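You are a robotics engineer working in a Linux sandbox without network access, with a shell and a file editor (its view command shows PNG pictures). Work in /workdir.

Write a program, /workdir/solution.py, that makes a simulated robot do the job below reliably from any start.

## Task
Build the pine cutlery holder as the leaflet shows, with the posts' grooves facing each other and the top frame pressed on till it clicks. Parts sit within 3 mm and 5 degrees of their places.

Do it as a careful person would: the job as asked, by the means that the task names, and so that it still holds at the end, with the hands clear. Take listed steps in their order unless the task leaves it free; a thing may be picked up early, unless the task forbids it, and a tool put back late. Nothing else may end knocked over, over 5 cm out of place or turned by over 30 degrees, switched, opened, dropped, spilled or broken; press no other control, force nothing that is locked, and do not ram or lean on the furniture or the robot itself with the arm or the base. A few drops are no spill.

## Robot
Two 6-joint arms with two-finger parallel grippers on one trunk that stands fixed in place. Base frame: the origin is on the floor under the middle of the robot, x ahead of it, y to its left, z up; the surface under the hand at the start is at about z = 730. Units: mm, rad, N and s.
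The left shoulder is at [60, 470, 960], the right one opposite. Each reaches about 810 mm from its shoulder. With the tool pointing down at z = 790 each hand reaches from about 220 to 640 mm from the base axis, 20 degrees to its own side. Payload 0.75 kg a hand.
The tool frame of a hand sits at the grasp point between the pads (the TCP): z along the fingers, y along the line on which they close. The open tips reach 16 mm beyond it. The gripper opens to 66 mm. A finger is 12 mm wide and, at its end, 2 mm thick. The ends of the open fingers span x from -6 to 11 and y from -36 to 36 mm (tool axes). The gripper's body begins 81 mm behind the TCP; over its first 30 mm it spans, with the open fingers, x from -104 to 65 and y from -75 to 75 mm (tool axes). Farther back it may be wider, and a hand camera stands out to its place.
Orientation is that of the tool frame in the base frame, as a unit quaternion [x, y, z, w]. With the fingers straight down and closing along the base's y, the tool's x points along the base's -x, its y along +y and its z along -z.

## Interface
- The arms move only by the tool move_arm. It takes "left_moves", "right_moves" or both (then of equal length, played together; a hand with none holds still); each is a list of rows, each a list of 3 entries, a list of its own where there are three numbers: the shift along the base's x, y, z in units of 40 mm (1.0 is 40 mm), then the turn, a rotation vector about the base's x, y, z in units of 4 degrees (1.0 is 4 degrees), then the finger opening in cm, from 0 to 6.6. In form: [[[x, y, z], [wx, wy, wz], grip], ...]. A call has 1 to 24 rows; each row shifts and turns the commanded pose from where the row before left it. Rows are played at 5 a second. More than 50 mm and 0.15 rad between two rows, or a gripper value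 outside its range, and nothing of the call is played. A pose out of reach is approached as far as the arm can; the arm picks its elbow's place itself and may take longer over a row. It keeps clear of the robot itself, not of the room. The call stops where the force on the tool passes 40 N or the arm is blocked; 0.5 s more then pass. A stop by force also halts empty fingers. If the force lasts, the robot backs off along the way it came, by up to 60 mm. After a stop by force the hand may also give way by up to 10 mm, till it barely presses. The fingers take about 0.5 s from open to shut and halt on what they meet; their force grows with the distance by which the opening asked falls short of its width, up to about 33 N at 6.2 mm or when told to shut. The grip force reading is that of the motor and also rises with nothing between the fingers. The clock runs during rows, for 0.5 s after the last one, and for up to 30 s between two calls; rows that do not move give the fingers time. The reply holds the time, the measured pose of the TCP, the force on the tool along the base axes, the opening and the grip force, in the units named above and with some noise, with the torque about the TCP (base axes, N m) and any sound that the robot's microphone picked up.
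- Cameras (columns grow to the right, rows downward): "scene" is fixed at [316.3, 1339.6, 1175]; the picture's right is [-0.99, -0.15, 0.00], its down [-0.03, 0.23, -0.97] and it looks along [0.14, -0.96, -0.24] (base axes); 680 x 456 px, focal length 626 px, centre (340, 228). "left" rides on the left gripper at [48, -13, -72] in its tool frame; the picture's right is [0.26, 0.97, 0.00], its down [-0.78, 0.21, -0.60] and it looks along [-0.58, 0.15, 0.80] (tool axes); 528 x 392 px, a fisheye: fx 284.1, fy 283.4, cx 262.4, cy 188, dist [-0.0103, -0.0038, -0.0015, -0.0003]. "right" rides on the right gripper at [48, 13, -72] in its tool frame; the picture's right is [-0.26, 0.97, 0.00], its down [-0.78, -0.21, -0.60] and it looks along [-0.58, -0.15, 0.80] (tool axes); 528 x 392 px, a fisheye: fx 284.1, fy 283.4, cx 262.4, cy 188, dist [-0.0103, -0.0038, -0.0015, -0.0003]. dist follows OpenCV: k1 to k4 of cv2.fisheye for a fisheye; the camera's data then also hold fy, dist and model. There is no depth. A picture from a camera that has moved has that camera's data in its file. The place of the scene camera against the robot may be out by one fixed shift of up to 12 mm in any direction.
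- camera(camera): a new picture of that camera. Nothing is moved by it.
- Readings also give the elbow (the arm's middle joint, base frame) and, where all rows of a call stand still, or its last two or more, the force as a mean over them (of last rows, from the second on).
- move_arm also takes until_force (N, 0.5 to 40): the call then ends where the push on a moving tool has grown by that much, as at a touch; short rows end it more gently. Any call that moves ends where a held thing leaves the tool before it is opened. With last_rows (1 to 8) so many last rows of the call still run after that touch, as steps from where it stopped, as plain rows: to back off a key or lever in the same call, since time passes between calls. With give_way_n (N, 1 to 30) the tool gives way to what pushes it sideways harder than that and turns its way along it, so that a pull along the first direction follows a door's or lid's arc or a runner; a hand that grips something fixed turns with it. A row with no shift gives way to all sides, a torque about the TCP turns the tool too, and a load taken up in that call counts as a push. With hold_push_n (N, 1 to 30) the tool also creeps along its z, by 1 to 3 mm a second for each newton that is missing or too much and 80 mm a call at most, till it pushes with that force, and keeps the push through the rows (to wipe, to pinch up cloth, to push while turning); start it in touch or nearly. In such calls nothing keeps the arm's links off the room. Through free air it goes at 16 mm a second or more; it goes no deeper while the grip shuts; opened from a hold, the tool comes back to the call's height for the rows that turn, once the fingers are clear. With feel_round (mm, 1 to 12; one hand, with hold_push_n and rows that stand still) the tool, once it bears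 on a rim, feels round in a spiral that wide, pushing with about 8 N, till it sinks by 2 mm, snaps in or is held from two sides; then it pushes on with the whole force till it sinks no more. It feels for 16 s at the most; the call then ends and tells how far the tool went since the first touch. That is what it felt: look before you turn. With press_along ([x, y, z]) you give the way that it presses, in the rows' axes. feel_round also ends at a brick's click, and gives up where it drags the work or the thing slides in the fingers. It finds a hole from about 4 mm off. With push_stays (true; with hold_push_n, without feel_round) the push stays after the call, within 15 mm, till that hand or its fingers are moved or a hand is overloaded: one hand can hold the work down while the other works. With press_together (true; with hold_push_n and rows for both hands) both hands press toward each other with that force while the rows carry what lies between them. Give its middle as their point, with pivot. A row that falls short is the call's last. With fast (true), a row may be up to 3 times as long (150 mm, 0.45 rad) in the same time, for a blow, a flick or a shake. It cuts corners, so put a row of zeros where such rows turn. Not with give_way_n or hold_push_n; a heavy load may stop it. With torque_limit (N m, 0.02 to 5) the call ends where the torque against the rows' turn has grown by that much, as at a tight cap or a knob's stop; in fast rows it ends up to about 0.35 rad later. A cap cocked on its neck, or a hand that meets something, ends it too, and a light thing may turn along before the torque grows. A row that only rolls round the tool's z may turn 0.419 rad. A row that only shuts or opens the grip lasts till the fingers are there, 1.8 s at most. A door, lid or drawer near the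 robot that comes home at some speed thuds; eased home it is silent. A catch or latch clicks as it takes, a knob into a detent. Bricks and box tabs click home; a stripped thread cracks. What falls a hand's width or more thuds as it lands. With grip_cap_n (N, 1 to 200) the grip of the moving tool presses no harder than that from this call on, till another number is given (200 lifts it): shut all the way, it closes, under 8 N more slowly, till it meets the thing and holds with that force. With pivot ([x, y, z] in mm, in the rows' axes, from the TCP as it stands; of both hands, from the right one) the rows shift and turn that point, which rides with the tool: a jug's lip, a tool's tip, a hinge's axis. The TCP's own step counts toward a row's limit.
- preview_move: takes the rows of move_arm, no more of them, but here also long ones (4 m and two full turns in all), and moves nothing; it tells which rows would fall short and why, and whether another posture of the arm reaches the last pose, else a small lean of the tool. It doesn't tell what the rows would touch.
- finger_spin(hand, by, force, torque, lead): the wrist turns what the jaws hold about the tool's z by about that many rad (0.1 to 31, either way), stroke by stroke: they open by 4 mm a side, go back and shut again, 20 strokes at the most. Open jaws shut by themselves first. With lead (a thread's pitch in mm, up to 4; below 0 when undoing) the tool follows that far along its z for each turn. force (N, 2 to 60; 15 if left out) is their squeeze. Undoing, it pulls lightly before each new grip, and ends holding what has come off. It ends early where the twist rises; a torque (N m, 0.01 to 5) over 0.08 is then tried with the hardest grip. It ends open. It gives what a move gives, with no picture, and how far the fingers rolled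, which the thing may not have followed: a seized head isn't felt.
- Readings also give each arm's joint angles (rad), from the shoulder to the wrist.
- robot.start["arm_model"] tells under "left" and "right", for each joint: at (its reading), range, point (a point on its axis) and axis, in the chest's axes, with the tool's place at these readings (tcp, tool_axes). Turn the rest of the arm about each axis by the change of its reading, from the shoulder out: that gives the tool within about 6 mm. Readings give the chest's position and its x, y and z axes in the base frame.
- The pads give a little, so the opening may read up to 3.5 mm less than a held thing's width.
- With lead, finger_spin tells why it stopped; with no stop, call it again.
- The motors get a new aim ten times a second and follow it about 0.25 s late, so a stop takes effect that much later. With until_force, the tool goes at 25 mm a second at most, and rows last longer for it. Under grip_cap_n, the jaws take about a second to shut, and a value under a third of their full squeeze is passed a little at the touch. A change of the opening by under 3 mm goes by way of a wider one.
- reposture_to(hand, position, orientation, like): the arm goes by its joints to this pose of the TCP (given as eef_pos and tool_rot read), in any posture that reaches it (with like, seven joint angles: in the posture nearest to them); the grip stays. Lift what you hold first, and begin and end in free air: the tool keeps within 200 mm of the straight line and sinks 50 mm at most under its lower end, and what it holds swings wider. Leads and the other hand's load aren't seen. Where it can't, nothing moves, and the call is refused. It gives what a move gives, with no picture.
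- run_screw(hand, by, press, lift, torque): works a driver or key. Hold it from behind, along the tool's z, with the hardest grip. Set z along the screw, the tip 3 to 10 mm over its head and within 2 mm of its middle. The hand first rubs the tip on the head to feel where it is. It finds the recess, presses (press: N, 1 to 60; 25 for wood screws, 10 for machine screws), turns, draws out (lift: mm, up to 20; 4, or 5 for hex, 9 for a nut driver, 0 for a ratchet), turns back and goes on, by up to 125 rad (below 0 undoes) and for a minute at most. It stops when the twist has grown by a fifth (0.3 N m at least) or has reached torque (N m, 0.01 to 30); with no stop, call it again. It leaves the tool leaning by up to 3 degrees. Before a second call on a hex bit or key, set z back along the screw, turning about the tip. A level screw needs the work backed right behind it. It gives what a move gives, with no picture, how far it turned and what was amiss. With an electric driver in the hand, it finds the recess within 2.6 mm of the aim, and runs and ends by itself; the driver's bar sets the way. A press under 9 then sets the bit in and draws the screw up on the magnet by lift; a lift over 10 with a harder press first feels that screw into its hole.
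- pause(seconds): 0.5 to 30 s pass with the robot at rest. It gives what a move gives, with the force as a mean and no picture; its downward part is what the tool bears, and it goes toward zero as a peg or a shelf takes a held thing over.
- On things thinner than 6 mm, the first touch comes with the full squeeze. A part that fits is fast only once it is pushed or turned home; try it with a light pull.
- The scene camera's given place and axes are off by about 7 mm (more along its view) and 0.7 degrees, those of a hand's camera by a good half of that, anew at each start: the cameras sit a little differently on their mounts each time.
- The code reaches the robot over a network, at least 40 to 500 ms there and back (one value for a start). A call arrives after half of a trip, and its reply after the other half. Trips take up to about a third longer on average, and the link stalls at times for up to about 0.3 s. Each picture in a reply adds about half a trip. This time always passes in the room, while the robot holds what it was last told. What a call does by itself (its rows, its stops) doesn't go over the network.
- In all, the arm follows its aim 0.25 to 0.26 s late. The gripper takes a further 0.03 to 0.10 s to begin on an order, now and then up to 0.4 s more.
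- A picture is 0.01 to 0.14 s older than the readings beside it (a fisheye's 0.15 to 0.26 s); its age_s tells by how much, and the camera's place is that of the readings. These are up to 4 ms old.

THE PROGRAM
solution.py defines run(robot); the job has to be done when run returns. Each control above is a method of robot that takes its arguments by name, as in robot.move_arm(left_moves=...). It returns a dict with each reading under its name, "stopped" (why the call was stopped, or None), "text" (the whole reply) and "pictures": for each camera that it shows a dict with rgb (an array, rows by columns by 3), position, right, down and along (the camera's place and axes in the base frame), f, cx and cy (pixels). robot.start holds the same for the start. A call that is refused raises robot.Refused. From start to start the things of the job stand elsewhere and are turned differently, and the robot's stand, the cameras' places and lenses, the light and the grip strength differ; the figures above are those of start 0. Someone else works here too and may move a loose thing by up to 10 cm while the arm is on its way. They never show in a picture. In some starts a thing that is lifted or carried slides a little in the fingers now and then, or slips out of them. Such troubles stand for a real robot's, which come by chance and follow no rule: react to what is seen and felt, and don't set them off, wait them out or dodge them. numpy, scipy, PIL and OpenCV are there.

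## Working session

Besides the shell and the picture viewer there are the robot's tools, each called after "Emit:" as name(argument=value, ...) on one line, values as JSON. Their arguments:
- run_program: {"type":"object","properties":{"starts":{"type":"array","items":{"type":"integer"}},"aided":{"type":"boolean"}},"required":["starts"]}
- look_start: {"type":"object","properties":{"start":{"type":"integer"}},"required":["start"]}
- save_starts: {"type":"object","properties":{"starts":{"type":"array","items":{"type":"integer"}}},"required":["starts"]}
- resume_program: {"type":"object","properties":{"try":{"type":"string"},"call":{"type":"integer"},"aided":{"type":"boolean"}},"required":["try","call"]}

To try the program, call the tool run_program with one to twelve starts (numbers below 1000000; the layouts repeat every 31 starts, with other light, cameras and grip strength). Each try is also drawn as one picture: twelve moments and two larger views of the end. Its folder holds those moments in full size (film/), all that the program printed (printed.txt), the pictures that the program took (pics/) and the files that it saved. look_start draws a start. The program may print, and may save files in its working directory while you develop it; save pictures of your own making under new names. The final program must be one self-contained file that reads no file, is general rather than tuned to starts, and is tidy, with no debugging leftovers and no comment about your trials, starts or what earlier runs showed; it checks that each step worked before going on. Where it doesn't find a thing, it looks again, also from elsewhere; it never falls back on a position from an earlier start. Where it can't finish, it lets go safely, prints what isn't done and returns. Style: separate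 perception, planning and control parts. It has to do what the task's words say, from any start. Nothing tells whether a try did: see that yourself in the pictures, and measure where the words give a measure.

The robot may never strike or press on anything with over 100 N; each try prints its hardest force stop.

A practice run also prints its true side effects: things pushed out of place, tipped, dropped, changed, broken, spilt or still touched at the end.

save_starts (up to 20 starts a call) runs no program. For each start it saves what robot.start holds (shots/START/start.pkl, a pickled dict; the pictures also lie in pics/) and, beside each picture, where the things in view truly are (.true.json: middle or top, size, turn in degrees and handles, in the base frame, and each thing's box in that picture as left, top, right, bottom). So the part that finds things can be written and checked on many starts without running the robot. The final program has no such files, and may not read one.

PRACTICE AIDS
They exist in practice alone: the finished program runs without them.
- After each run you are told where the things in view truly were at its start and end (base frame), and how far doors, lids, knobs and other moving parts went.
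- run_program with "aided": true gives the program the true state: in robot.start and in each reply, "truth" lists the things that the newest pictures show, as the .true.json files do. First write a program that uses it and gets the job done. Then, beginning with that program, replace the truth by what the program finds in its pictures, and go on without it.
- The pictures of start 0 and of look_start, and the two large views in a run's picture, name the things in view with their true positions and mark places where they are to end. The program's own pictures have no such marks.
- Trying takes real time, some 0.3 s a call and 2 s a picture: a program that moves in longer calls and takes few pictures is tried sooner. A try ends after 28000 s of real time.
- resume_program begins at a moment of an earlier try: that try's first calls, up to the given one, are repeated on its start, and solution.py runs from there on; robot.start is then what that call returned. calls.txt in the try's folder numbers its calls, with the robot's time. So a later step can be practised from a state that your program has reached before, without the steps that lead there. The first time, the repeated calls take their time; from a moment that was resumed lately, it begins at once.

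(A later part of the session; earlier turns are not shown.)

```bash
cd /workdir/dev; cat src/a_geometry.py src/b_kit.py
```

```text
"""Builds the pine cutlery holder: four posts, two wide panels, three narrow panels, the top frame.

Parts of this file: geometry, the kit's shapes, perception, planning, control, and the job itself.
Units are mm, rad and N; poses are 4 x 4 matrices in the robot's base frame unless said otherwise.
"""
import collections
import functools
import itertools

import cv2
import numpy as np
from scipy.spatial import ConvexHull
from scipy.spatial.transform import Rotation

# ======================================================================================
# Geometry
# ======================================================================================

SIDES = ('left', 'right')
OTHER = {'left': 'right', 'right': 'left'}
SIGN = {'left': 1, 'right': -1}
X, Y, Z = np.eye(3)
DEG = np.pi / 180


def turn(vector):
    return Rotation.from_rotvec(vector).as_matrix()


def turn_vector(matrix):
    return Rotation.from_matrix(matrix).as_rotvec()


def about(axis, angle):
    """The rotation (or rotations) about the x, y or z axis."""
    result = np.tile(np.eye(3), np.shape(angle) + (1, 1))
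    i, j = (axis + 1) % 3, (axis + 2) % 3
    result[..., i, i] = result[..., j, j] = np.cos(angle)
    result[..., j, i], result[..., i, j] = np.sin(angle), -np.sin(angle)
    return result


def about_y(angle):
    return about(1, angle)


def about_z(angle):
    return about(2, angle)


def pose(position=(0, 0, 0), rotation=np.eye(3)):
    result = np.eye(4)
    result[:3, :3], result[:3, 3] = rotation, position
    return result


def upright(x, y, z, yaw=0.0):
    return pose((x, y, z), about_z(yaw))


def nudge(step):
    """The pose (or poses) made of a shift and a rotation vector."""
    step = np.asarray(step, float)
    result = np.tile(np.eye(4), step.shape[:-1] + (1, 1))
    result[..., :3, :3], result[..., :3, 3] = turn(step[..., 3:]), step[..., :3]
    return result


def invert(frame):
    return pose(-frame[:3, :3].T @ frame[:3, 3], frame[:3, :3].T)


def carry(frame, points):
    return points @ np.swapaxes(frame[..., :3, :3], -1, -2) + (frame[:, None, :3, 3] if frame.ndim == 3 else frame[:3, 3])


def offset(first, second):
    """The shift and the rotation vector that lead from one pose to another, in the axes of the first."""
    step = invert(first) @ second
    return np.r_[step[:3, 3], turn_vector(step[:3, :3])]


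def raised(frame, height):
    return pose(Z * height) @ frame


def yaw_of(frame):
    return np.arctan2(frame[1, 0], frame[0, 0])


def tilt_of(frame):
    return np.arccos(np.clip(frame[2, 2], -1, 1))


def wrap(angle, period=2 * np.pi):
    return (angle + period / 2) % period - period / 2


def blend(first, second, share):
    """The pose that lies that share of the straight way from the first to the second."""
    rotation = turn(share * turn_vector(second[:3, :3] @ first[:3, :3].T)) @ first[:3, :3]
    return pose(first[:3, 3] + share * (second[:3, 3] - first[:3, 3]), rotation)


def twists_of(frame):
    """How shifts along and turns about a frame's axes move the space: columns of (velocity at 0, spin)."""
    axes = frame[:3, :3]
    return np.block([[axes, np.cross(frame[:3, 3], axes.T).T], [np.zeros((3, 3)), axes]])


def hand_pose(position, heading=0.0, lean=0.0):
    """Fingers down, closing across the heading, their tips leaning forward along it."""
    return pose(position, about_z(heading) @ about_y(np.pi - lean))


SHOULDER = {side: np.array([60.0, 470.0 * SIGN[side], 960.0]) for side in SIDES}
UPPER_ARM, FOREARM, HAND = np.array([60.0, 0.0, 300.0]), 300.0, 200.0


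def arm_chain(side, joints):
    """The tool's pose, and each joint's axis and a point on it."""
    s = -SIGN[side]
    upper = about_z(s * joints[0]) @ about_y(joints[1])
    elbow = SHOULDER[side] + upper @ UPPER_ARM
    fore = upper @ about_y(joints[2])
    wrist = elbow + FOREARM * fore[:, 2]
    hand = fore @ about_z(s * joints[3]) @ about_y(joints[4])
    axes = np.array([s * Z, upper[:, 1], upper[:, 1], s * fore[:, 2], hand[:, 1], s * hand[:, 2]])
    points = np.array([SHOULDER[side], SHOULDER[side], elbow, wrist, wrist, wrist])
    return pose(wrist + HAND * hand[:, 2], hand @ about_z(s * joints[5])), axes, points


def tool_at(side, joints):
    return arm_chain(side, joints)[0]


def joints_for(side, tool):
    """The joint angles, elbow up, that put the tool there (or many tools); a stretched arm if it is too far."""
    s = -SIGN[side]
    x, y, z = np.moveaxis(wrist_of(side, tool), -1, 0)
    upper, crook = np.linalg.norm(UPPER_ARM), np.arctan2(UPPER_ARM[0], UPPER_ARM[2])
    bend = np.arccos(np.clip((x * x + y * y + z * z - upper ** 2 - FOREARM ** 2) / (2 * upper * FOREARM), -1, 1))
    waist = np.arctan2(y, x)
    shoulder = np.arctan2(np.hypot(x, y), z) - np.arctan2(FOREARM * np.sin(bend), upper + FOREARM * np.cos(bend)) - crook
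    rest = about_y(-shoulder - bend - crook) @ about_z(-waist) @ tool[..., :3, :3]
    return np.stack([s * waist, shoulder, bend + crook, s * np.arctan2(rest[..., 1, 2], rest[..., 0, 2]),
                     np.arccos(np.clip(rest[..., 2, 2], -1, 1)), s * np.arctan2(rest[..., 2, 1], -rest[..., 2, 0])], -1)


def wrist_of(side, tool):
    """The way from the shoulder to the wrist."""
    return tool[..., :3, 3] - HAND * tool[..., :3, 2] - SHOULDER[side]


def bearing(side, point):
    """The heading from the shoulder to a point."""
    return np.arctan2(point[1] - SHOULDER[side][1], point[0] - SHOULDER[side][0])


def nearer_side(point):
    return min(SIDES, key=lambda side: np.linalg.norm(point - SHOULDER[side]))


def camera_mount(side):
    """The hand camera's nominal pose in the tool frame (x right, y down, z along its view)."""
    s = SIGN[side]
    axes = np.array([[.2567 * s, .9665, 0], [-.775, .2058 * s, -.5975], [-.5775, .1533 * s, .8018]]).T
    return pose((48.5, -12.7 * s, -73.0), turn(turn_vector(axes)))


# ======================================================================================
# The kit's and the gripper's shapes
# ======================================================================================

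PINE, WALNUT, GREY = 1, 2, 3
TABLE_Z, BOARD_THICKNESS, BASE_THICKNESS = 730.0, 8.0, 20.0
HOLE_X, HOLE_Y = 62.0, 37.0
TENON, POST_TOP, DOWEL_TOP, PANEL_HEIGHT, RIB_TOP = 13.0, 101.0, 109.0, 87.5, 77.5


class Shape:
    """A rigid thing made of boxes (x0, x1, y0, y1, z0, z1, material), as the cameras see it.

    Its edges are sampled as points with directions, grouped in short runs; its faces as spots with
    a material. Round holes add rings of edge; blanks are boxes that hide things but show no edges.
    """

    def __init__(self, boxes, step=2.0, rings=(), blanks=()):
        self.low, self.high = self.corners(boxes)
        self.materials = np.array([box[6] for box in boxes])
        lines = self.straight_edges(step) + [self.ring(*ring) for ring in rings]
        self.points = np.concatenate([points for points, _ in lines])
        self.directions = np.concatenate([directions for _, directions in lines])
        self.line = np.concatenate([np.full(len(points), k) for k, (points, _) in enumerate(lines)])
        bits = np.concatenate([np.arange(len(points)) // (4 if np.ptp(directions, axis=0).max() == 0 else 2)
                               for points, directions in lines])
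        self.run = np.unique(self.line * 1000 + bits, return_inverse=True)[1]
        self.spots, self.spot_materials = self.face_spots(4 * step)
        self.low, self.high = self.corners(list(boxes) + list(blanks))
        self.skin = self.skin_points()
        self.size = np.linalg.norm(self.skin[:, :2], axis=1).max()

    @staticmethod
    def corners(boxes):
        spans = np.array([box[:6] for box in boxes], float).reshape(-1, 3, 2)
        return spans.min(2), spans.max(2)

    def material_at(self, points):
        inside = ((points[:, None] > self.low) & (points[:, None] < self.high)).all(2)
        return (inside * self.materials).max(1)

    def straight_edges(self, step):
        """The pieces of the boxes' edges along which the surface folds or changes its material."""
        lines = []
        for a, along in enumerate(np.eye(3)):
            first, second = np.roll(along, 1), np.roll(along, 2)
            places = {(u, v) for low, high in zip(self.low, self.high)
                      for u in (low @ first, high @ first) for v in (low @ second, high @ second)}
            stations = np.arange(self.low[:, a].min() + .513 * step, self.high[:, a].max() - .3 * step, step)
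            for u, v in sorted(places):
                points = u * first + v * second + stations[:, None] * along
                around = np.array([self.material_at(points + .05 * (i * first + j * second))
                                   for i in (-1, 1) for j in (-1, 1)])
                solid = (around > 0).sum(0)
                shows = (solid % 2 == 1) | ((solid == 2) & (2 * around.max(0) != around.sum(0)))
                if shows.sum() > 1:
                    lines.append((points[shows], np.tile(along, (shows.sum(), 1))))
        return lines

    @staticmethod
    def ring(centre, radius):
        angles = np.arange(20) * np.pi / 10
        outward = np.c_[np.cos(angles), np.sin(angles), 0 * angles]
        return np.array(centre) + radius * outward, np.cross(Z, outward)

    def face_spots(self, step):
        spots, materials = [], []
        for low, high, material in zip(self.low, self.high, self.materials):
            counts = np.maximum(1, np.round((high - low) / step)).astype(int)
            grids = [low[a] + (np.arange(counts[a]) + .5) / counts[a] * (high[a] - low[a]) for a in range(3)]
            for a, face in [(a, face) for a in range(3) for face in (low[a] - .02, high[a] + .02)]:
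                points = np.array(list(itertools.product(*[[face] if b == a else grids[b] for b in range(3)])))
                points = points[(self.material_at(points) == 0) & (points[:, 2] > 0)]
                spots.append(points)
                materials.append(np.full(len(points), material))
        return np.concatenate(spots), np.concatenate(materials)

    def skin_points(self, step=8.0):
        """A coarse lattice on the boxes' faces, for keeping clear of them."""
        points = []
        for low, high in zip(self.low, self.high):
            lattice = np.array(list(itertools.product(*[np.linspace(a, b, int(2 + (b - a) / step)) for a, b in zip(low, high)])))
            points.append(lattice[((lattice == low) | (lattice == high)).any(1)])
        points = np.concatenate(points)
        return points[np.unique(np.round(points / 6), axis=0, return_index=True)[1]]

    def hides(self, eye, points):
        """Which points (in this shape's frame) it hides from the eye."""
        rays = points - eye
        rays[np.abs(rays) < 1e-9] = 1e-9
        first, second = (self.low + .08 - eye) / rays[:, None], (self.high - .08 - eye) / rays[:, None]
        enter, leave = np.minimum(first, second).max(2), np.maximum(first, second).min(2)
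        return ((enter < leave) & (enter < 1) & (leave > 0)).any(1)

    def distance(self, points):
        """How far the points (in this shape's frame) are from it."""
        gaps = np.maximum(0, np.maximum(self.low - points[:, None], points[:, None] - self.high))
        return np.sqrt((gaps ** 2).sum(2).min(1))


def holed_base(half=5.7):
    x0, x1, y0, y1 = HOLE_X - half, HOLE_X + half, HOLE_Y - half, HOLE_Y + half
    slabs = [(-80, 80, -y0, y0), (-80, 80, y1, 55), (-80, 80, -55, -y1)]
    slabs += [(u, v, s * y0, s * y1) for s in (-1, 1) for u, v in ((-80, -x1), (-x0, x0), (x1, 80))]
    return [slab + (0, BASE_THICKNESS, PINE) for slab in slabs] + [(-80, 80, -55, 55, 0, 6, PINE)]


BASE = Shape(holed_base())
# A post's grooves open to its own +x and +y.
POST = Shape([box + (TENON, POST_TOP, WALNUT) for box in
              ((-9, 3.9, -9, 3.9), (3.9, 9, -9, -3.5), (-9, -3.5, 3.9, 9), (3.5, 9, 3.5, 9))]
             + [(-5, 5, -5, 5, 0, TENON, PINE)], step=1.5, blanks=[(-4, 4, -4, 4, POST_TOP, DOWEL_TOP)])
# A wide panel's ribs stand out to its own +y.
WIDE_PANEL = Shape([(-57.5, 57.5, -3, 3, 0, PANEL_HEIGHT, PINE)]
                   + [(s * 3.5, s * 8.3, 3, 8, 0, RIB_TOP, WALNUT) for s in (-1, 1)])
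NARROW_PANEL = Shape([(-32.5, 32.5, -3, 3, 0, PANEL_HEIGHT, PINE)])
FRAME = Shape([box + (0, 10, WALNUT) for s in (-1, 1) for box in ((-73, 73, s * 27, s * 47), (s * 53, s * 73, -27, 27))]
              + [(-6, 6, -27, 27, 0, 28, WALNUT)],
              rings=[((i * HOLE_X, j * HOLE_Y, 10), 4.0) for i in (-1, 1) for j in (-1, 1)])

# How the kit comes packed: each part's shape and its (x, y, yaw) on its board.
POST_RACK = [(POST, x, -85, yaw * DEG) for x, yaw in ((-100, 90), (-34, 0), (32, -90), (98, 90))] \
    + [(WIDE_PANEL, 0, y, np.pi) for y in (0, 85)]
PANEL_RACK = [(NARROW_PANEL, -75, y, 0) for y in (-85, 0, 85)]


def board_with(rack):
    holders = []
    for shape, x, y, _ in rack:
        half_x, half_y, top = {POST: (13, 13, 21), WIDE_PANEL: (50, 10, 26), NARROW_PANEL: (39, 10, 26)}[shape]
        holders.append((x - half_x, x + half_x, y - half_y, y + half_y, BOARD_THICKNESS, top))
    shape = Shape([(-145, 145, -135, 135, 0, BOARD_THICKNESS, GREY)], step=4.0, blanks=holders)
    free = shape.distance(shape.spots + 4 * Z) > 3
    shape.spots, shape.spot_materials = shape.spots[free], shape.spot_materials[free]
    shape.skin = shape.skin[shape.skin[:, 2] > 20]
    return shape


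POST_BOARD, PANEL_BOARD = board_with(POST_RACK), board_with(PANEL_RACK)


Gate = collections.namedtuple('Gate', 'height play depth')


class Place:
    """Where a part belongs.

    Its slots are the part's right poses there, and its mates the points of the part's foot that enter
    the fit. On their way down they pass gates, each with a height above the slot, a play along the part's
    x and y, and a depth at which it is surely passed. The stops are the heights just above each gate,
    and one just within the last.
    """

    def __init__(self, name, shape, slots, mates, gates, clicks=False):
        self.name, self.shape, self.slots, self.clicks = name, shape, slots, clicks
        self.mates = np.array([(x, y, 0.0) for x, y in mates])
        self.gates = [Gate(height, np.array(play), depth) for height, play, depth in gates]
        self.mouth = self.gates[-1].height
        self.stops = [gate.height + 3.5 for gate in self.gates] + [self.mouth - 3]
        self.hover = self.stops[0]


def slots_at(x, y, z, *yaws):
    return [upright(x, y, z, yaw * DEG) for yaw in yaws]


def ends(half):
    return [(-half, 0), (half, 0)]


CORNERS = ((-1, -1), (1, -1), (1, 1), (-1, 1))
POST_FOOT, POST_HEIGHT, DOWEL = BASE_THICKNESS - TENON, POST_TOP - TENON, DOWEL_TOP - POST_TOP
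ANY = 9.0       # the play along an axis that a gate leaves free
INTO_HOLE = [(TENON, (.75, .75), 3)]
BETWEEN_POSTS = [(POST_HEIGHT + DOWEL, (1.8, ANY), 2.2), (POST_HEIGHT, (2.4, .55), 4)]
BETWEEN_RIBS = [(PANEL_HEIGHT, (1.5, ANY), 2.2), (RIB_TOP, (ANY, .55), 4)]
# The leaflet's steps, each with the places on the base that it fills.
LEAFLET = [
    [Place('corner post', POST, slots_at(i * HOLE_X, j * HOLE_Y, POST_FOOT, 90 * k), [(0, 0)], INTO_HOLE)
     for k, (i, j) in enumerate(CORNERS)],
    [Place('wide panel', WIDE_PANEL, slots_at(0, j * HOLE_Y, BASE_THICKNESS, 90 + 90 * j), ends(55.5), BETWEEN_POSTS) for j in (-1, 1)],
    [Place('end panel', NARROW_PANEL, slots_at(i * HOLE_X, 0, BASE_THICKNESS, 90, -90), ends(30.5), BETWEEN_POSTS) for i in (-1, 1)],
    [Place('divider', NARROW_PANEL, slots_at(0, 0, BASE_THICKNESS, 90, -90), ends(31), BETWEEN_RIBS)],
    [Place('top frame', FRAME, slots_at(0, 0, BASE_THICKNESS + POST_HEIGHT, 0, 180),
           [(i * HOLE_X, j * HOLE_Y) for i, j in CORNERS], [(DOWEL, (1.4, 1.4), 2.2)], clicks=True)]]
# The places on the boards, for a part that has to be put back.
PACKING = {shape: Place('part to put back', shape, [], mates, gates) for shape, mates, gates in (
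    (POST, [(0, 0)], INTO_HOLE), (WIDE_PANEL, ends(30), [(18, (ANY, .55), 4)]),
    (NARROW_PANEL, ends(30.5), [(18, (.8, .55), 4)]), (FRAME, [(0, 0)], [(DOWEL, (ANY, ANY), 2.2)]))}

# A finger in the tool frame, with y counted outward from its pad: convex pieces, and the straight
# edges that its own hand's camera sees against the background.
FINGER_PIECES = [
    np.array([(-1.5, 0, 16), (8, 0, 16), (8.5, 2, 16), (-1.5, 2, 16), (-26, 7, -53), (-26, 30, -50), (17, 5.5, -38), (19.7, 26, -39)]),
    np.array([(x, y, z) for x, z in ((14, -35), (21, -38), (26.5, -46), (26.5, -60), (14, -60)) for y in (6, 30)]),
    np.array(list(itertools.product((-26, 24), (7, 30), (-53, -81))))]
FINGER_EDGES = [((-1.05, 0, 16.07), (-26.12, 6.97, -52.64)), ((7.81, 0, 16.2), (-1.75, -.1, 15.87)),
                ((8.54, 1.9, 16.72), (19.7, 26.23, -38.98))]
PADS = pose(8 * Z)
# The rest of the gripper: its body with the bracket, and the camera.
HAND_PIECES = [np.array(list(itertools.product((-45, 45), (-75, 75), (-81, -111)))),
               np.array(list(itertools.product((-125, -45), (-35, 35), (-81, -135)))),
               np.array(list(itertools.product((-35, 35), (-35, 35), (-111, -230)))),
               np.array(list(itertools.product((35, 70), (-32, 32), (-66, -111))))]


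def gripper_pieces(opening):
    fingers = [(piece + Y * opening / 2) * (1, s, 1) for piece in FINGER_PIECES for s in (-1, 1)]
    return fingers, HAND_PIECES


@functools.cache
def gripper_faces(opening):
    """The gripper's convex pieces as their faces' planes, the fingers' first."""
    return [np.unique(ConvexHull(piece).equations.round(3), axis=0) for piece in sum(gripper_pieces(opening), [])]


@functools.cache
def gripper_points(opening):
    return np.concatenate([between_corners(piece, 5) for piece in sum(gripper_pieces(opening), [])])


def fingers_hide(eye, points, opening, margin=1.0):
    """Which points (in the tool frame) the fingers hide from the eye, or nearly."""
    rays, hidden = points - eye, np.zeros(len(points), bool)
    ends = 1 - 3 * margin / np.linalg.norm(rays, axis=1)
    for faces in gripper_faces(round(2 * opening) / 2)[:2 * len(FINGER_PIECES)]:
        rates = rays @ faces[:, :3].T
        crossings = (margin - faces[:, :3] @ eye - faces[:, 3]) / (rates + 1e-12)
        hidden |= np.where(rates < 0, crossings, 0).max(1) < np.minimum(np.where(rates > 0, crossings, 1).min(1), ends)
    return hidden


def finger_outline(opening):
    """Points on both fingers' edges, the edges' directions, and a point inside the finger of each."""
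    shares = np.linspace(.15, .85, 16)[:, None]
    edges = [(np.array([*edge, (0, 12, -25)]) + Y * opening / 2) * (1, s, 1) for edge in FINGER_EDGES for s in (-1, 1)]
    return (np.concatenate([a + shares * (b - a) for a, b, _ in edges]),
            np.repeat([(b - a) / np.linalg.norm(b - a) for a, b, _ in edges], len(shares), axis=0),
            np.repeat([inside for _, _, inside in edges], len(shares), axis=0))


def between_corners(piece, count):
    """Points on the lines between all corners of a convex piece."""
    first, second = np.triu_indices(len(piece), 1)
    shares = np.linspace(0, 1, count)[:, None, None]
    return (piece[first] * shares + piece[second] * (1 - shares)).reshape(-1, 3)
```

```bash
cd /workdir/dev; cat src/d_planning.py
```

```text
# ======================================================================================
# Planning
# ======================================================================================

JOINT_LOW, JOINT_HIGH = np.array([-2.9, -1.7, .57, -2.9, .45, -2.9]), np.array([2.9, 1.19, 2.9, 2.9, 2.1, 2.9])
EASY_REACH, HOPELESS = 585.0, 12.0
DAB_LIFT = 26.0                                     # how far the command goes up between two tries at a fit
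TRAVEL_Z = TABLE_Z + POST_FOOT + DOWEL_TOP + 25     # whatever travels stays above this height
FINGER_ROOM = 11.0                                  # between an open finger and the part that it takes
STAND_X, STAND_Z = 162.0, 865.0                     # the front and the top of the robot's own stand


def reaches(side, tools):
    joints = joints_for(side, tools)
    return ((joints > JOINT_LOW) & (joints < JOINT_HIGH)).all(-1)


def strain(wrist):
    """The cost of having the wrist that far from the shoulder."""
    distance = np.linalg.norm(wrist, axis=-1)
    return (np.maximum(0, distance - 560) / 40) ** 2 + np.maximum(0, distance - 586) / 3


def capped(cost):
    """A cost that grows ever more slowly, up to that of what cannot be done."""
    return HOPELESS - HOPELESS / (1 + cost / HOPELESS)


def lifted(side, tool, height):
    """The tool raised, and drawn in towards the shoulder where the arm would not reach otherwise."""
    wrist = wrist_of(side, raised(tool, height))
    limit, out = max(EASY_REACH, np.linalg.norm(wrist_of(side, tool))), np.linalg.norm(wrist[:2])
    excess = max(0, out - np.sqrt(limit ** 2 - wrist[2] ** 2))
    return pose((*(-wrist[:2] * excess / out), height)) @ tool


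def view_of(side, target, swing, distance, hang):
    """A pose from which the hand's camera sees a point in the part of its picture that the fingers leave free."""
    ahead = carry(camera_mount(side), distance * np.array([0, -.24, .97]))
    heading = bearing(side, target) + swing - SIGN[side] * 15 * DEG
    tools = [hand_pose(target, heading, lean * DEG) @ pose(-ahead) for lean in range(0, 36, 5)]
    tools = [lifted(side, tool, max(0, TRAVEL_Z + hang - tool[2, 3])) for tool in tools]
    return min(tools, key=lambda tool: strain(wrist_of(side, tool)))


def opening_for(width):
    return min(66.0, width + 2 * FINGER_ROOM)


def gaps_to(tools, opening, cloud):
    """How near the gripper comes to each point of a cloud in any of the poses."""
    local = (cloud - tools[:, None, :3, 3]) @ tools[:, :3, :3]
    near = (np.abs(local - (-25, 0, -105)) < (115, 90, 135)).all(2)
    gaps = np.full(near.shape, np.inf)
    gaps[near] = np.min([(local[near] @ faces[:, :3].T + faces[:, 3]).max(1) for faces in gripper_faces(opening)], axis=0)
    return gaps.min(0)


class Grasps:
    """The ways to hold a shape: the tool's poses in its frame, the widths between the pads, and costs.

    Each is given by the point at which the tool's axis meets the shape's top, the headings, how deep
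    the fingertips go, and the width. All come with every lean that keeps the fingers off the part's ribs.
    A grasp costs more if the hand's camera has neither of the part's lower corners in view. Grasps of one
    kind have the same heading and about the same lean.
    """

    def __init__(self, ways, most_lean, lift_out, corner=0.0, blindness=1.0, ribs=np.zeros((0, 3))):
        options = [(hand_pose(point, heading * DEG, lean * DEG) @ pose((-2, 0, depth - 16)), width,
                    (lean / 25) ** 2 * (1 if lean > 0 else 1.5) + extra, heading + round(lean / 15))
                   for point, headings, depth, width, extra in ways for heading in headings
                   for lean in range(-30, most_lean + 1, 5)]
        options = [option for option in options if (gaps_to(option[0][None], option[1], ribs) > 5.5).all()]
        self.tools, self.widths, self.costs, self.kinds = (np.array(column) for column in zip(*options))
        self.lift_out = lift_out
        if corner:
            rays = np.array([carry(invert(tool), np.outer((-1, 1), corner * X)) for tool in self.tools]) - camera_mount('left')[:3, 3]
            angles = np.sort(np.arctan2(-rays[..., 0], rays[..., 2]), axis=1) / DEG
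            self.costs += np.minimum(blindness * np.maximum(0, np.abs(angles - 12) - 6) / 6 + (0, .4), 1.5 * blindness).min(1)


GRASPS = {POST: Grasps([((0, 0, 86), (0, 90, 180, 270), 16, 18, 0)], 45, 20, 3),
          WIDE_PANEL: Grasps([((x, 0, PANEL_HEIGHT), (0, 180), 26, 6, abs(x) / 200) for x in (-39, -34, -27, 27, 34, 39)],
                             30, 25, 57.5, 4, WIDE_PANEL.points[WIDE_PANEL.points[:, 1] > 4]),
          NARROW_PANEL: Grasps([((x, 0, PANEL_HEIGHT), (0, 180), 26, 6, abs(x) / 200) for x in (-11, 0, 11)], 30, 25, 32.5),
          FRAME: Grasps([((0, 0, 28), (90, 270), 21, 12, 0), ((0, 0, 28), (0, 180), 13, 54, .5)], 30, 12)}


# A panel that is hard to reach can be tipped in its rack: the turns of the grasp in its frame, and their costs.
TIPPINGS = [(pose(), 0.0)] + [(pose(rotation=about(0, sign * 3 * DEG)) @ pose(70 * Z) @ pose(rotation=about(0, sign * more * DEG)) @ pose(-70 * Z), cost)
                              for more, cost in ((0, 1.5), (3, 4.0)) for sign in (-1, 1)]


class Transfer:
    """One way to take a part to a place: by which arm, with which grasp, into which slot of which holder.

    The tool comes to the part in the pose `pickup`, which is the grasp unless the part is tipped.
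    """

    def __init__(self, side, part, holder, place, slot, index, cost, tipping=pose()):
        self.side, self.part, self.holder, self.place, self.slot, self.cost = side, part, holder, place, slot, cost
        self.grasp, self.width = GRASPS[part.shape].tools[index], GRASPS[part.shape].widths[index]
        self.pickup, self.kind = tipping @ self.grasp, (part, side, GRASPS[part.shape].kinds[index])
        self.blockers = self.origin = None

    def turn_back(self):
        """Makes this a transfer to where the part was taken from."""
        self.place, (self.holder, self.slot) = PACKING[self.part.shape], self.origin


class Push:
    """A push with the shut fingertips against a side of the base, and how the base should go under it."""

    GYRATION, TIP_RADIUS, TIP_HEIGHT, RUN_UP = 70.0, 8.0, 11.0, 12.0

    def __init__(self, normal, depth, offset, length):
        self.normal, self.kind = normal, (*normal, offset)
        self.point = -depth * normal + offset * np.cross(Z, normal)
        lever = np.cross(self.point, normal)[2] / self.GYRATION
        travel = length / (1 + lever ** 2) / 4
        half = upright(0, 0, 0, travel * lever / self.GYRATION / 2)
        self.motion = np.array([np.linalg.matrix_power(half @ pose(travel * normal) @ half, k) for k in range(5)])

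    def track(self, base):
        """Where the fingers' axis passes the height of the base's top, from the run-up to the end."""
        centre = self.point - self.TIP_RADIUS * self.normal + BASE_THICKNESS * Z
        return np.r_[[carry(base, centre - self.RUN_UP * self.normal)], carry(base @ self.motion, centre[None])[:, 0]]

    def tools(self, base, heading, lean):
        tips = 16 - (BASE_THICKNESS - self.TIP_HEIGHT - 5 * np.sin(abs(lean))) / np.cos(lean)
        return np.array([hand_pose(point, heading, lean) @ pose((-3, 0, -tips)) for point in self.track(base)])


PUSHES = [Push(sign * normal, depth, offset, length)
          for normal, depth, offsets in ((X, 80, (-42, -20, 0, 20, 42)), (Y, 55, (-66, -42, -20, 0, 20, 42, 66)))
          for sign in (-1, 1) for offset in offsets for length in (15, 30, 55, 90)]
BASE_RIM = np.array([(x, y, 0) for x in np.linspace(-80, 80, 9) for y in np.linspace(-55, 55, 7) if abs(x) == 80 or abs(y) == 55])
BOARD_CORNERS = np.array([(145 * i, 135 * j, 0) for i, j in CORNERS])


class Planner:
    """Chooses transfers and pushes for the kit as it stands.

    The strip of table that the boards and the base cover at first is the room to work in: in front of
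    it the table may end, and behind it other things stand.
    """

    def __init__(self, kit):
        self.kit, self.scene = kit, kit.scene
        covered = np.concatenate([carry(self.scene.pose(board), BOARD_CORNERS) for board in kit.boards]
                                 + [carry(self.scene.pose(kit.base), BASE_RIM)])
        self.front, self.back = max(covered[:, 0].min(), STAND_X + 43), covered[:, 0].max()
        self.surcharges, self.failures = [], collections.Counter()

    def penalty(self, kind):
        """The cost of a kind of transfer or push having failed before; once may have been chance."""
        return 2 * max(self.failures[kind] - 1, 0)

    # ---- keeping clear

    def obstacles(self, places=()):
        """A cloud of points on all that stands on the table or is to fill the places, and each point's owner."""
        things = [(body, carry(self.scene.pose(body), body.shape.skin)) for body in self.scene.bodies() if body.parent not in SIDES]
        things += [(place, carry(self.scene.pose(self.kit.base) @ place.slots[0], place.shape.skin)) for place in places]
        return np.concatenate([cloud for _, cloud in things]), np.repeat([owner for owner, _ in things], [len(cloud) for _, cloud in things])

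    def in_room(self, tools, opening, swing=0.0):
        """Whether the gripper is clear of the table, of what stands behind the work, and of the robot's stand."""
        x, _, z = carry(tools, gripper_points(opening)).reshape(-1, 3).T
        height = z - TABLE_Z
        return (height.min() > 2 and (x - self.back < np.where(height < 90, 45, 75 + .5 * height)).all()
                and (x[z < STAND_Z] > STAND_X + 12 + swing).all())

    def blockers(self, side, tools, opening, obstacles, margin=5.0, swing=18.0):
        """What is in the gripper's way in these poses and as it rises from the first and the last; None is the room."""
        tools = np.array(list(tools) + [lifted(side, tools[end], height) for end in {0, len(tools) - 1} for height in (20, 45, 75)])
        cloud, owners = obstacles
        return set(owners[gaps_to(tools, opening, cloud) < margin]) | (set() if self.in_room(tools, opening, swing) else {None})

    # ---- transfers

    def pick_costs(self, side, part):
        """The cost of taking the part with each of its grasps, and how it is best tipped for that."""
        grasps = GRASPS[part.shape]
        racked = part.shape is not POST and part.parent in self.kit.boards
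        tippings, extras = (np.array(column) for column in zip(*TIPPINGS[:None if racked else 1]))
        tools = self.scene.pose(part) @ tippings[:, None] @ grasps.tools
        clear = raised(tools, grasps.lift_out)
        costs = np.where(reaches(side, tools) & reaches(side, clear), extras[:, None] + strain(wrist_of(side, clear)), np.inf)
        penalties = [self.penalty((part, side, kind)) for kind in grasps.kinds]
        return grasps.costs + penalties + costs.min(0), tippings[costs.argmin(0)]

    def transfers(self, part, place):
        """All that the arms can reach, cheapest first."""
        options, base = [], self.kit.base
        for side, slot in itertools.product(SIDES, place.slots):
            tools = self.scene.pose(base) @ slot @ GRASPS[part.shape].tools
            high, (picks, tippings) = raised(tools, place.hover), self.pick_costs(side, part)
            twist = np.abs(joints_for(side, high)[:, 5]) + np.abs(joints_for(side, self.scene.pose(part) @ GRASPS[part.shape].tools)[:, 5])
            costs = picks + strain(wrist_of(side, high)) + .02 * twist ** 2
            options += [Transfer(side, part, base, place, slot, index, costs[index], tippings[index])
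                        for index in np.flatnonzero(reaches(side, tools) & reaches(side, raised(high, DAB_LIFT - 10)) & np.isfinite(costs))]
        return sorted(options, key=lambda transfer: transfer.cost)

    def is_free(self, transfer, obstacles, absent):
        if transfer.blockers is None:
            side, opening = transfer.side, opening_for(transfer.width)
            transfer.blockers = (self.blockers(side, [self.scene.pose(transfer.part) @ transfer.pickup], opening, obstacles, swing=0)
                                 | self.blockers(side, [self.scene.pose(transfer.holder) @ transfer.slot @ transfer.grasp], opening, obstacles))
        return transfer.blockers <= absent

    def plan_transfer(self):
        """The first of the cheapest sequence of transfers for the leaflet's present step, or None."""
        places = self.kit.steps_left()[0]
        parts, obstacles = self.kit.spare(places[0].shape), self.obstacles(places)
        options = {pair: self.transfers(*pair) for pair in itertools.product(parts, places)}

        @functools.cache
        def finish(taken, empty):
            outcomes = [(HOPELESS * len(empty) * (1 + .1 * len(empty)), None)]
            for part, place in [(part, place) for part, place in options if part not in taken and place in empty]:
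                absent = taken | empty | {part}
                transfer = next((option for option in options[part, place] if self.is_free(option, obstacles, absent)), None)
                if transfer:
                    far = np.linalg.norm(carry(self.scene.pose(self.kit.base), transfer.slot[:3, 3]) - SHOULDER[transfer.side])
                    cost = capped(transfer.cost) * (1 + .1 * len(empty)) - 3e-4 * far * len(empty)
                    outcomes.append((cost + finish(taken | {part}, empty - {place})[0], transfer))
            return min(outcomes, key=lambda outcome: outcome[0])

        return finish(frozenset(), frozenset(places))[1]

    # ---- bringing the base within reach

    def awkwardness(self, bases, rest):
        """For each pose of the base, about what the next transfer would cost, and a share of those after it."""
        total = np.zeros(len(bases))
        for number, places in enumerate(self.kit.steps_left()):
            parts = self.kit.spare(places[0].shape)
            costs = np.full((len(parts), len(places), len(bases)), np.inf)
            for side in SIDES if parts else ():
                picks = np.array([self.pick_costs(side, part)[0] for part in parts])
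                useful = picks.min(0) < min(picks.min(1).max() + 3, HOPELESS)
                for k, slot in [(k, slot) for k, place in enumerate(places) for slot in place.slots if useful.any()]:
                    tools = raised(slot, places[k].hover) @ GRASPS[places[k].shape].tools[useful]
                    wrists = carry(bases, tools[:, :3, 3] - HAND * tools[:, :3, 2]) - SHOULDER[side]
                    backward = ((tools[:, :3, 0] @ bases[:, :2, :3].transpose(0, 2, 1)) * wrists[..., :2]).sum(2) > 350
                    costs[:, k] = np.minimum(costs[:, k], (picks[:, None, useful] + strain(wrists) + 9 * backward).min(2))
            orders = np.array(list(itertools.permutations(range(len(parts)), len(places))))
            if len(orders):
                chosen = capped(costs)[orders, np.arange(len(places))]
                total += (.12 * chosen.sum(1) if number else rest * chosen.sum(1) + (1 - rest) * chosen.min(1)).min(0)
        for count, shunned, surcharge in self.surcharges:
            if count == len(self.kit.filled):
                total += surcharge * (np.linalg.norm(carry(bases, BASE_RIM) - carry(shunned, BASE_RIM), axis=2).max(1) < 25)
        return total

    def shun(self, base, surcharge=HOPELESS):
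        """Notes that the next part is so much harder to fit than it seems, with the base in about this pose."""
        self.surcharges.append((len(self.kit.filled), base, surcharge))

    def try_out(self, base):
        """The next transfer as it would be with the base in this pose, and whether it is about as easy as it seemed."""
        stands, self.kit.base.local = self.kit.base.local, base
        transfer = self.plan_transfer()
        self.kit.base.local = stands
        surcharge = (capped(transfer.cost) if transfer else HOPELESS) - self.awkwardness(base[None], .5)[0]
        if surcharge > .3:
            self.shun(base, surcharge)
        return transfer, surcharge <= .3

    def crowding(self, bases):
        """The cost of the base coming near a board or the ends of the room."""
        rims = carry(bases, BASE_RIM)
        gaps = [(np.abs(carry(invert(self.scene.pose(board)), rims)[..., :2]) - BOARD_CORNERS[2, :2]).max(2).min(1) - 7
                for board in self.kit.boards] + [rims[..., 0].min(1) - self.front, self.back - rims[..., 0].max(1)]
        return .01 * (np.minimum(gaps, 0) ** 2).sum(0)

    def slides(self, effort, count=200):
        """The ways along which the base could slide to better poses, and what each would gain."""
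        base = self.scene.pose(self.kit.base)
        steps = np.array(list(itertools.product(range(-180, 181, 12), range(-96, 97, 8), range(-168, 169, 12))), float)

        def moved(steps):
            bases = np.tile(base, steps.shape[:-1] + (1, 1))
            bases[..., :3, :3] = about_z(steps[..., 2] * DEG) @ base[:3, :3]
            bases[..., :2, 3] += steps[..., :2]
            return bases

        steps = steps[self.crowding(moved(steps)) < 1]
        gains = (self.awkwardness(base[None], .5) - self.awkwardness(moved(steps), .5) - self.crowding(moved(steps))
                 - effort - np.abs(steps) @ (.001, .001, .004))
        best = np.argsort(-gains)[:(gains > 0).sum()]
        best = best[np.unique((len(best) * np.linspace(0, 1, count, endpoint=False) ** 3).astype(int))] if len(best) else best
        shares = np.linspace(0, 1, 9)[:, None]
        bulges = np.array(list(itertools.product((0, 18, 36), (0, -18, 18, -36, 36), [0])))[:, None] * np.sin(np.pi * shares) ** .5
        ways = moved(steps[best, None, None] * shares + bulges)
        squeezes = self.crowding(ways.reshape(-1, 4, 4)).reshape(ways.shape[:3]).max(2) - self.crowding(base[None])
        squeezes = 2 * np.maximum(squeezes, 0) + .003 * np.abs(bulges).sum(2).max(1)
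        return ways[np.arange(len(best)), squeezes.argmin(1)], gains[best] - squeezes.min(1)

    def best_slide(self, effort):
        """A fitted part to slide the base by, as a transfer to its own place, and the base's way; or None."""
        ways, gains = self.slides(effort)
        ways, gains, options = ways[gains > 0], gains[gains > 0], []
        cloud, owners = obstacles = self.obstacles()
        aside = np.isin(owners, self.scene.family(self.kit.base), invert=True)
        for side, (place, part) in itertools.product(SIDES, self.kit.filled.items() if len(ways) else ()):
            picks = self.pick_costs(side, part)[0] + .5 * (part.shape is POST)
            for index in np.flatnonzero(picks < 6):
                handle = Transfer(side, part, self.kit.base, place, self.kit.slots[part], index, picks[index])
                tools = ways @ handle.slot @ handle.grasp
                steady = np.abs(np.diff(joints_for(side, tools), axis=1)).max((1, 2)) < 1
                merits = (gains - .15 * (handle.cost + strain(wrist_of(side, tools)).max(1))) * steady * reaches(side, raised(tools, 20)).all(1)
                options += [(merits[k], handle, ways[k]) for k in np.argsort(-merits)[:3] if merits[k] > 0]
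        for _, handle, way in sorted(options, key=lambda option: -option[0]):
            if self.is_free(handle, obstacles, {handle.part}) and not self.blockers(
                    handle.side, way @ handle.slot @ handle.grasp, opening_for(handle.width), (cloud[aside], owners[aside]), 10):
                return handle, way
        return None

    def plan_slide(self, effort, tries=8):
        """The best slide that keeps its promise when the next transfer is planned in full, or the last of so many."""
        for _ in range(tries):
            slide = self.best_slide(effort)
            if not slide or self.try_out(slide[1][-1])[1]:
                break
        return slide

    def push_by(self, push, obstacles):
        """The arm and the tool's poses for a push, or None if no arm can make it."""
        base, options = self.scene.pose(self.kit.base), []
        for side, swing, lean in itertools.product(SIDES, range(-150, 151, 30), range(-30, 41, 10)):
            tools = push.tools(base, bearing(side, base[:3, 3]) + swing * DEG, lean * DEG)
            if reaches(side, tools).all():
                options.append(((lean / 25) ** 2 + (swing / 120) ** 2 + strain(wrist_of(side, tools)).max(), side, tools))
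        others = tuple(column[obstacles[1] != self.kit.base] for column in obstacles)
        return next(((side, tools) for _, side, tools in sorted(options, key=lambda option: option[0])
                     if not self.blockers(side, tools, 0.0, others, margin=10)), None)

    def plan_push(self, depth=4, beam=50, effort=.4):
        """The first push of the best short series, with its arm and poses; None if the base is best left alone."""
        motions = np.array([push.motion[1:] for push in PUSHES])
        points = np.array([push.point for push in PUSHES])
        bases, spent, firsts = self.scene.pose(self.kit.base)[None], np.zeros(1), None
        stay, merits = (self.awkwardness(bases, .1) + self.crowding(bases))[0], np.full(len(PUSHES), np.inf)
        for _ in range(depth):
            paths = (bases[:, None, None] @ motions).reshape(-1, 4, 4, 4)
            far = np.min([np.linalg.norm((carry(bases, points) - SHOULDER[side])[..., :2], axis=2) for side in SIDES], axis=0)
            spent = (spent[:, None] + effort + (np.maximum(0, far - 640) / 30) ** 2).ravel() \
                + self.crowding(paths.reshape(-1, 4, 4)).reshape(-1, 4).max(1)
            bases, firsts = paths[:, -1], np.arange(len(PUSHES)) if firsts is None else np.repeat(firsts, len(PUSHES))
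            order = np.argsort(spent)
            cells = np.round(np.c_[bases[:, :2, 3] / 8, bases[:, :2, 0] * 10][order])
            keep = order[np.unique(cells, axis=0, return_index=True)[1]]
            keep = keep[spent[keep] < stay]
            if not len(keep):
                break
            totals = spent[keep] + self.awkwardness(bases[keep], .1)
            np.minimum.at(merits, firsts[keep], totals)
            keep = keep[np.argsort(totals)[:beam]]
            bases, spent, firsts = bases[keep], spent[keep], firsts[keep]
        obstacles, merits = self.obstacles(), merits + [self.penalty(push.kind) for push in PUSHES]
        for index in np.argsort(merits)[:(merits < stay - effort).sum()]:
            way = self.push_by(PUSHES[index], obstacles)
            if way:
                return PUSHES[index], *way
        return None


class Aim:
    """Where to try a fit next, given that the pictures may be a little off and which tries were blocked.

    A miss is the part's shift and turn from its seat. Guesses at the pictures' error are in x, y and yaw.
    """

    LEVEL = [0, 1, 5]

    def __init__(self, place):
        self.place, self.play = place, np.min([gate.play for gate in place.gates], axis=0)
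        scale = np.repeat((1, 2.2, 4), (350, 400, 250))[:, None] * (*(.25 + .2 * self.play), .25 / max(np.abs(place.mates).max(), 30))
        self.guesses = np.random.default_rng(1).normal(size=scale.shape) * scale
        self.weights, self.point, self.tolerance = np.ones(len(scale)), np.zeros(3), .7

    def at(self, height):
        return np.array([*self.point[:2], height, 0, 0, self.point[2]])

    def shares(self, errors, play):
        """How far each mate is off as a share of the play."""
        mates = self.place.mates[:, 1::-1] * (-1, 1)
        return np.abs((errors[..., None, :2] + errors[..., None, 2:] * mates) / play).max(-1)

    @staticmethod
    def chance(shares, blur):
        return 1 / (1 + np.exp(np.clip((shares - 1) / blur, -30, 30)))

    def allows(self, gate, miss):
        """Whether the part is lined up well enough to try the gate. Each no makes the next yes easier."""
        good = max(self.shares(miss[self.LEVEL] - self.point, gate.play).max(), np.abs(miss[3:5]).max() / (2 * DEG)) < self.tolerance
        self.tolerance += .08 * (not good)
        return good

    def blocked_at(self, gate, before, after):
        """Learns from a blocked try. The mate that caught is likely the one that came to rest nearest the gate."""
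        errors = before[self.LEVEL] - self.guesses
        caught = np.exp(-np.abs(carry(nudge(after), self.place.mates)[:, 2] - gate.height) / .8) + 1e-6
        caught /= caught.sum()
        self.weights *= 1 - .85 * self.chance(self.shares(errors, gate.play), .3) @ caught
        if gate.play[1] == ANY:
            self.weights *= 1 + .6 * np.sign(errors[:, 0]) * (np.sign(self.place.mates[:, 0]) @ caught)
        tries = np.r_[np.zeros((1, 3)), self.guesses[::3]]
        chances = self.chance(self.shares(tries[:, None] - self.guesses, self.play).max(-1), .35)
        self.point, self.tolerance = tries[(chances @ self.weights).argmax()], .8
```

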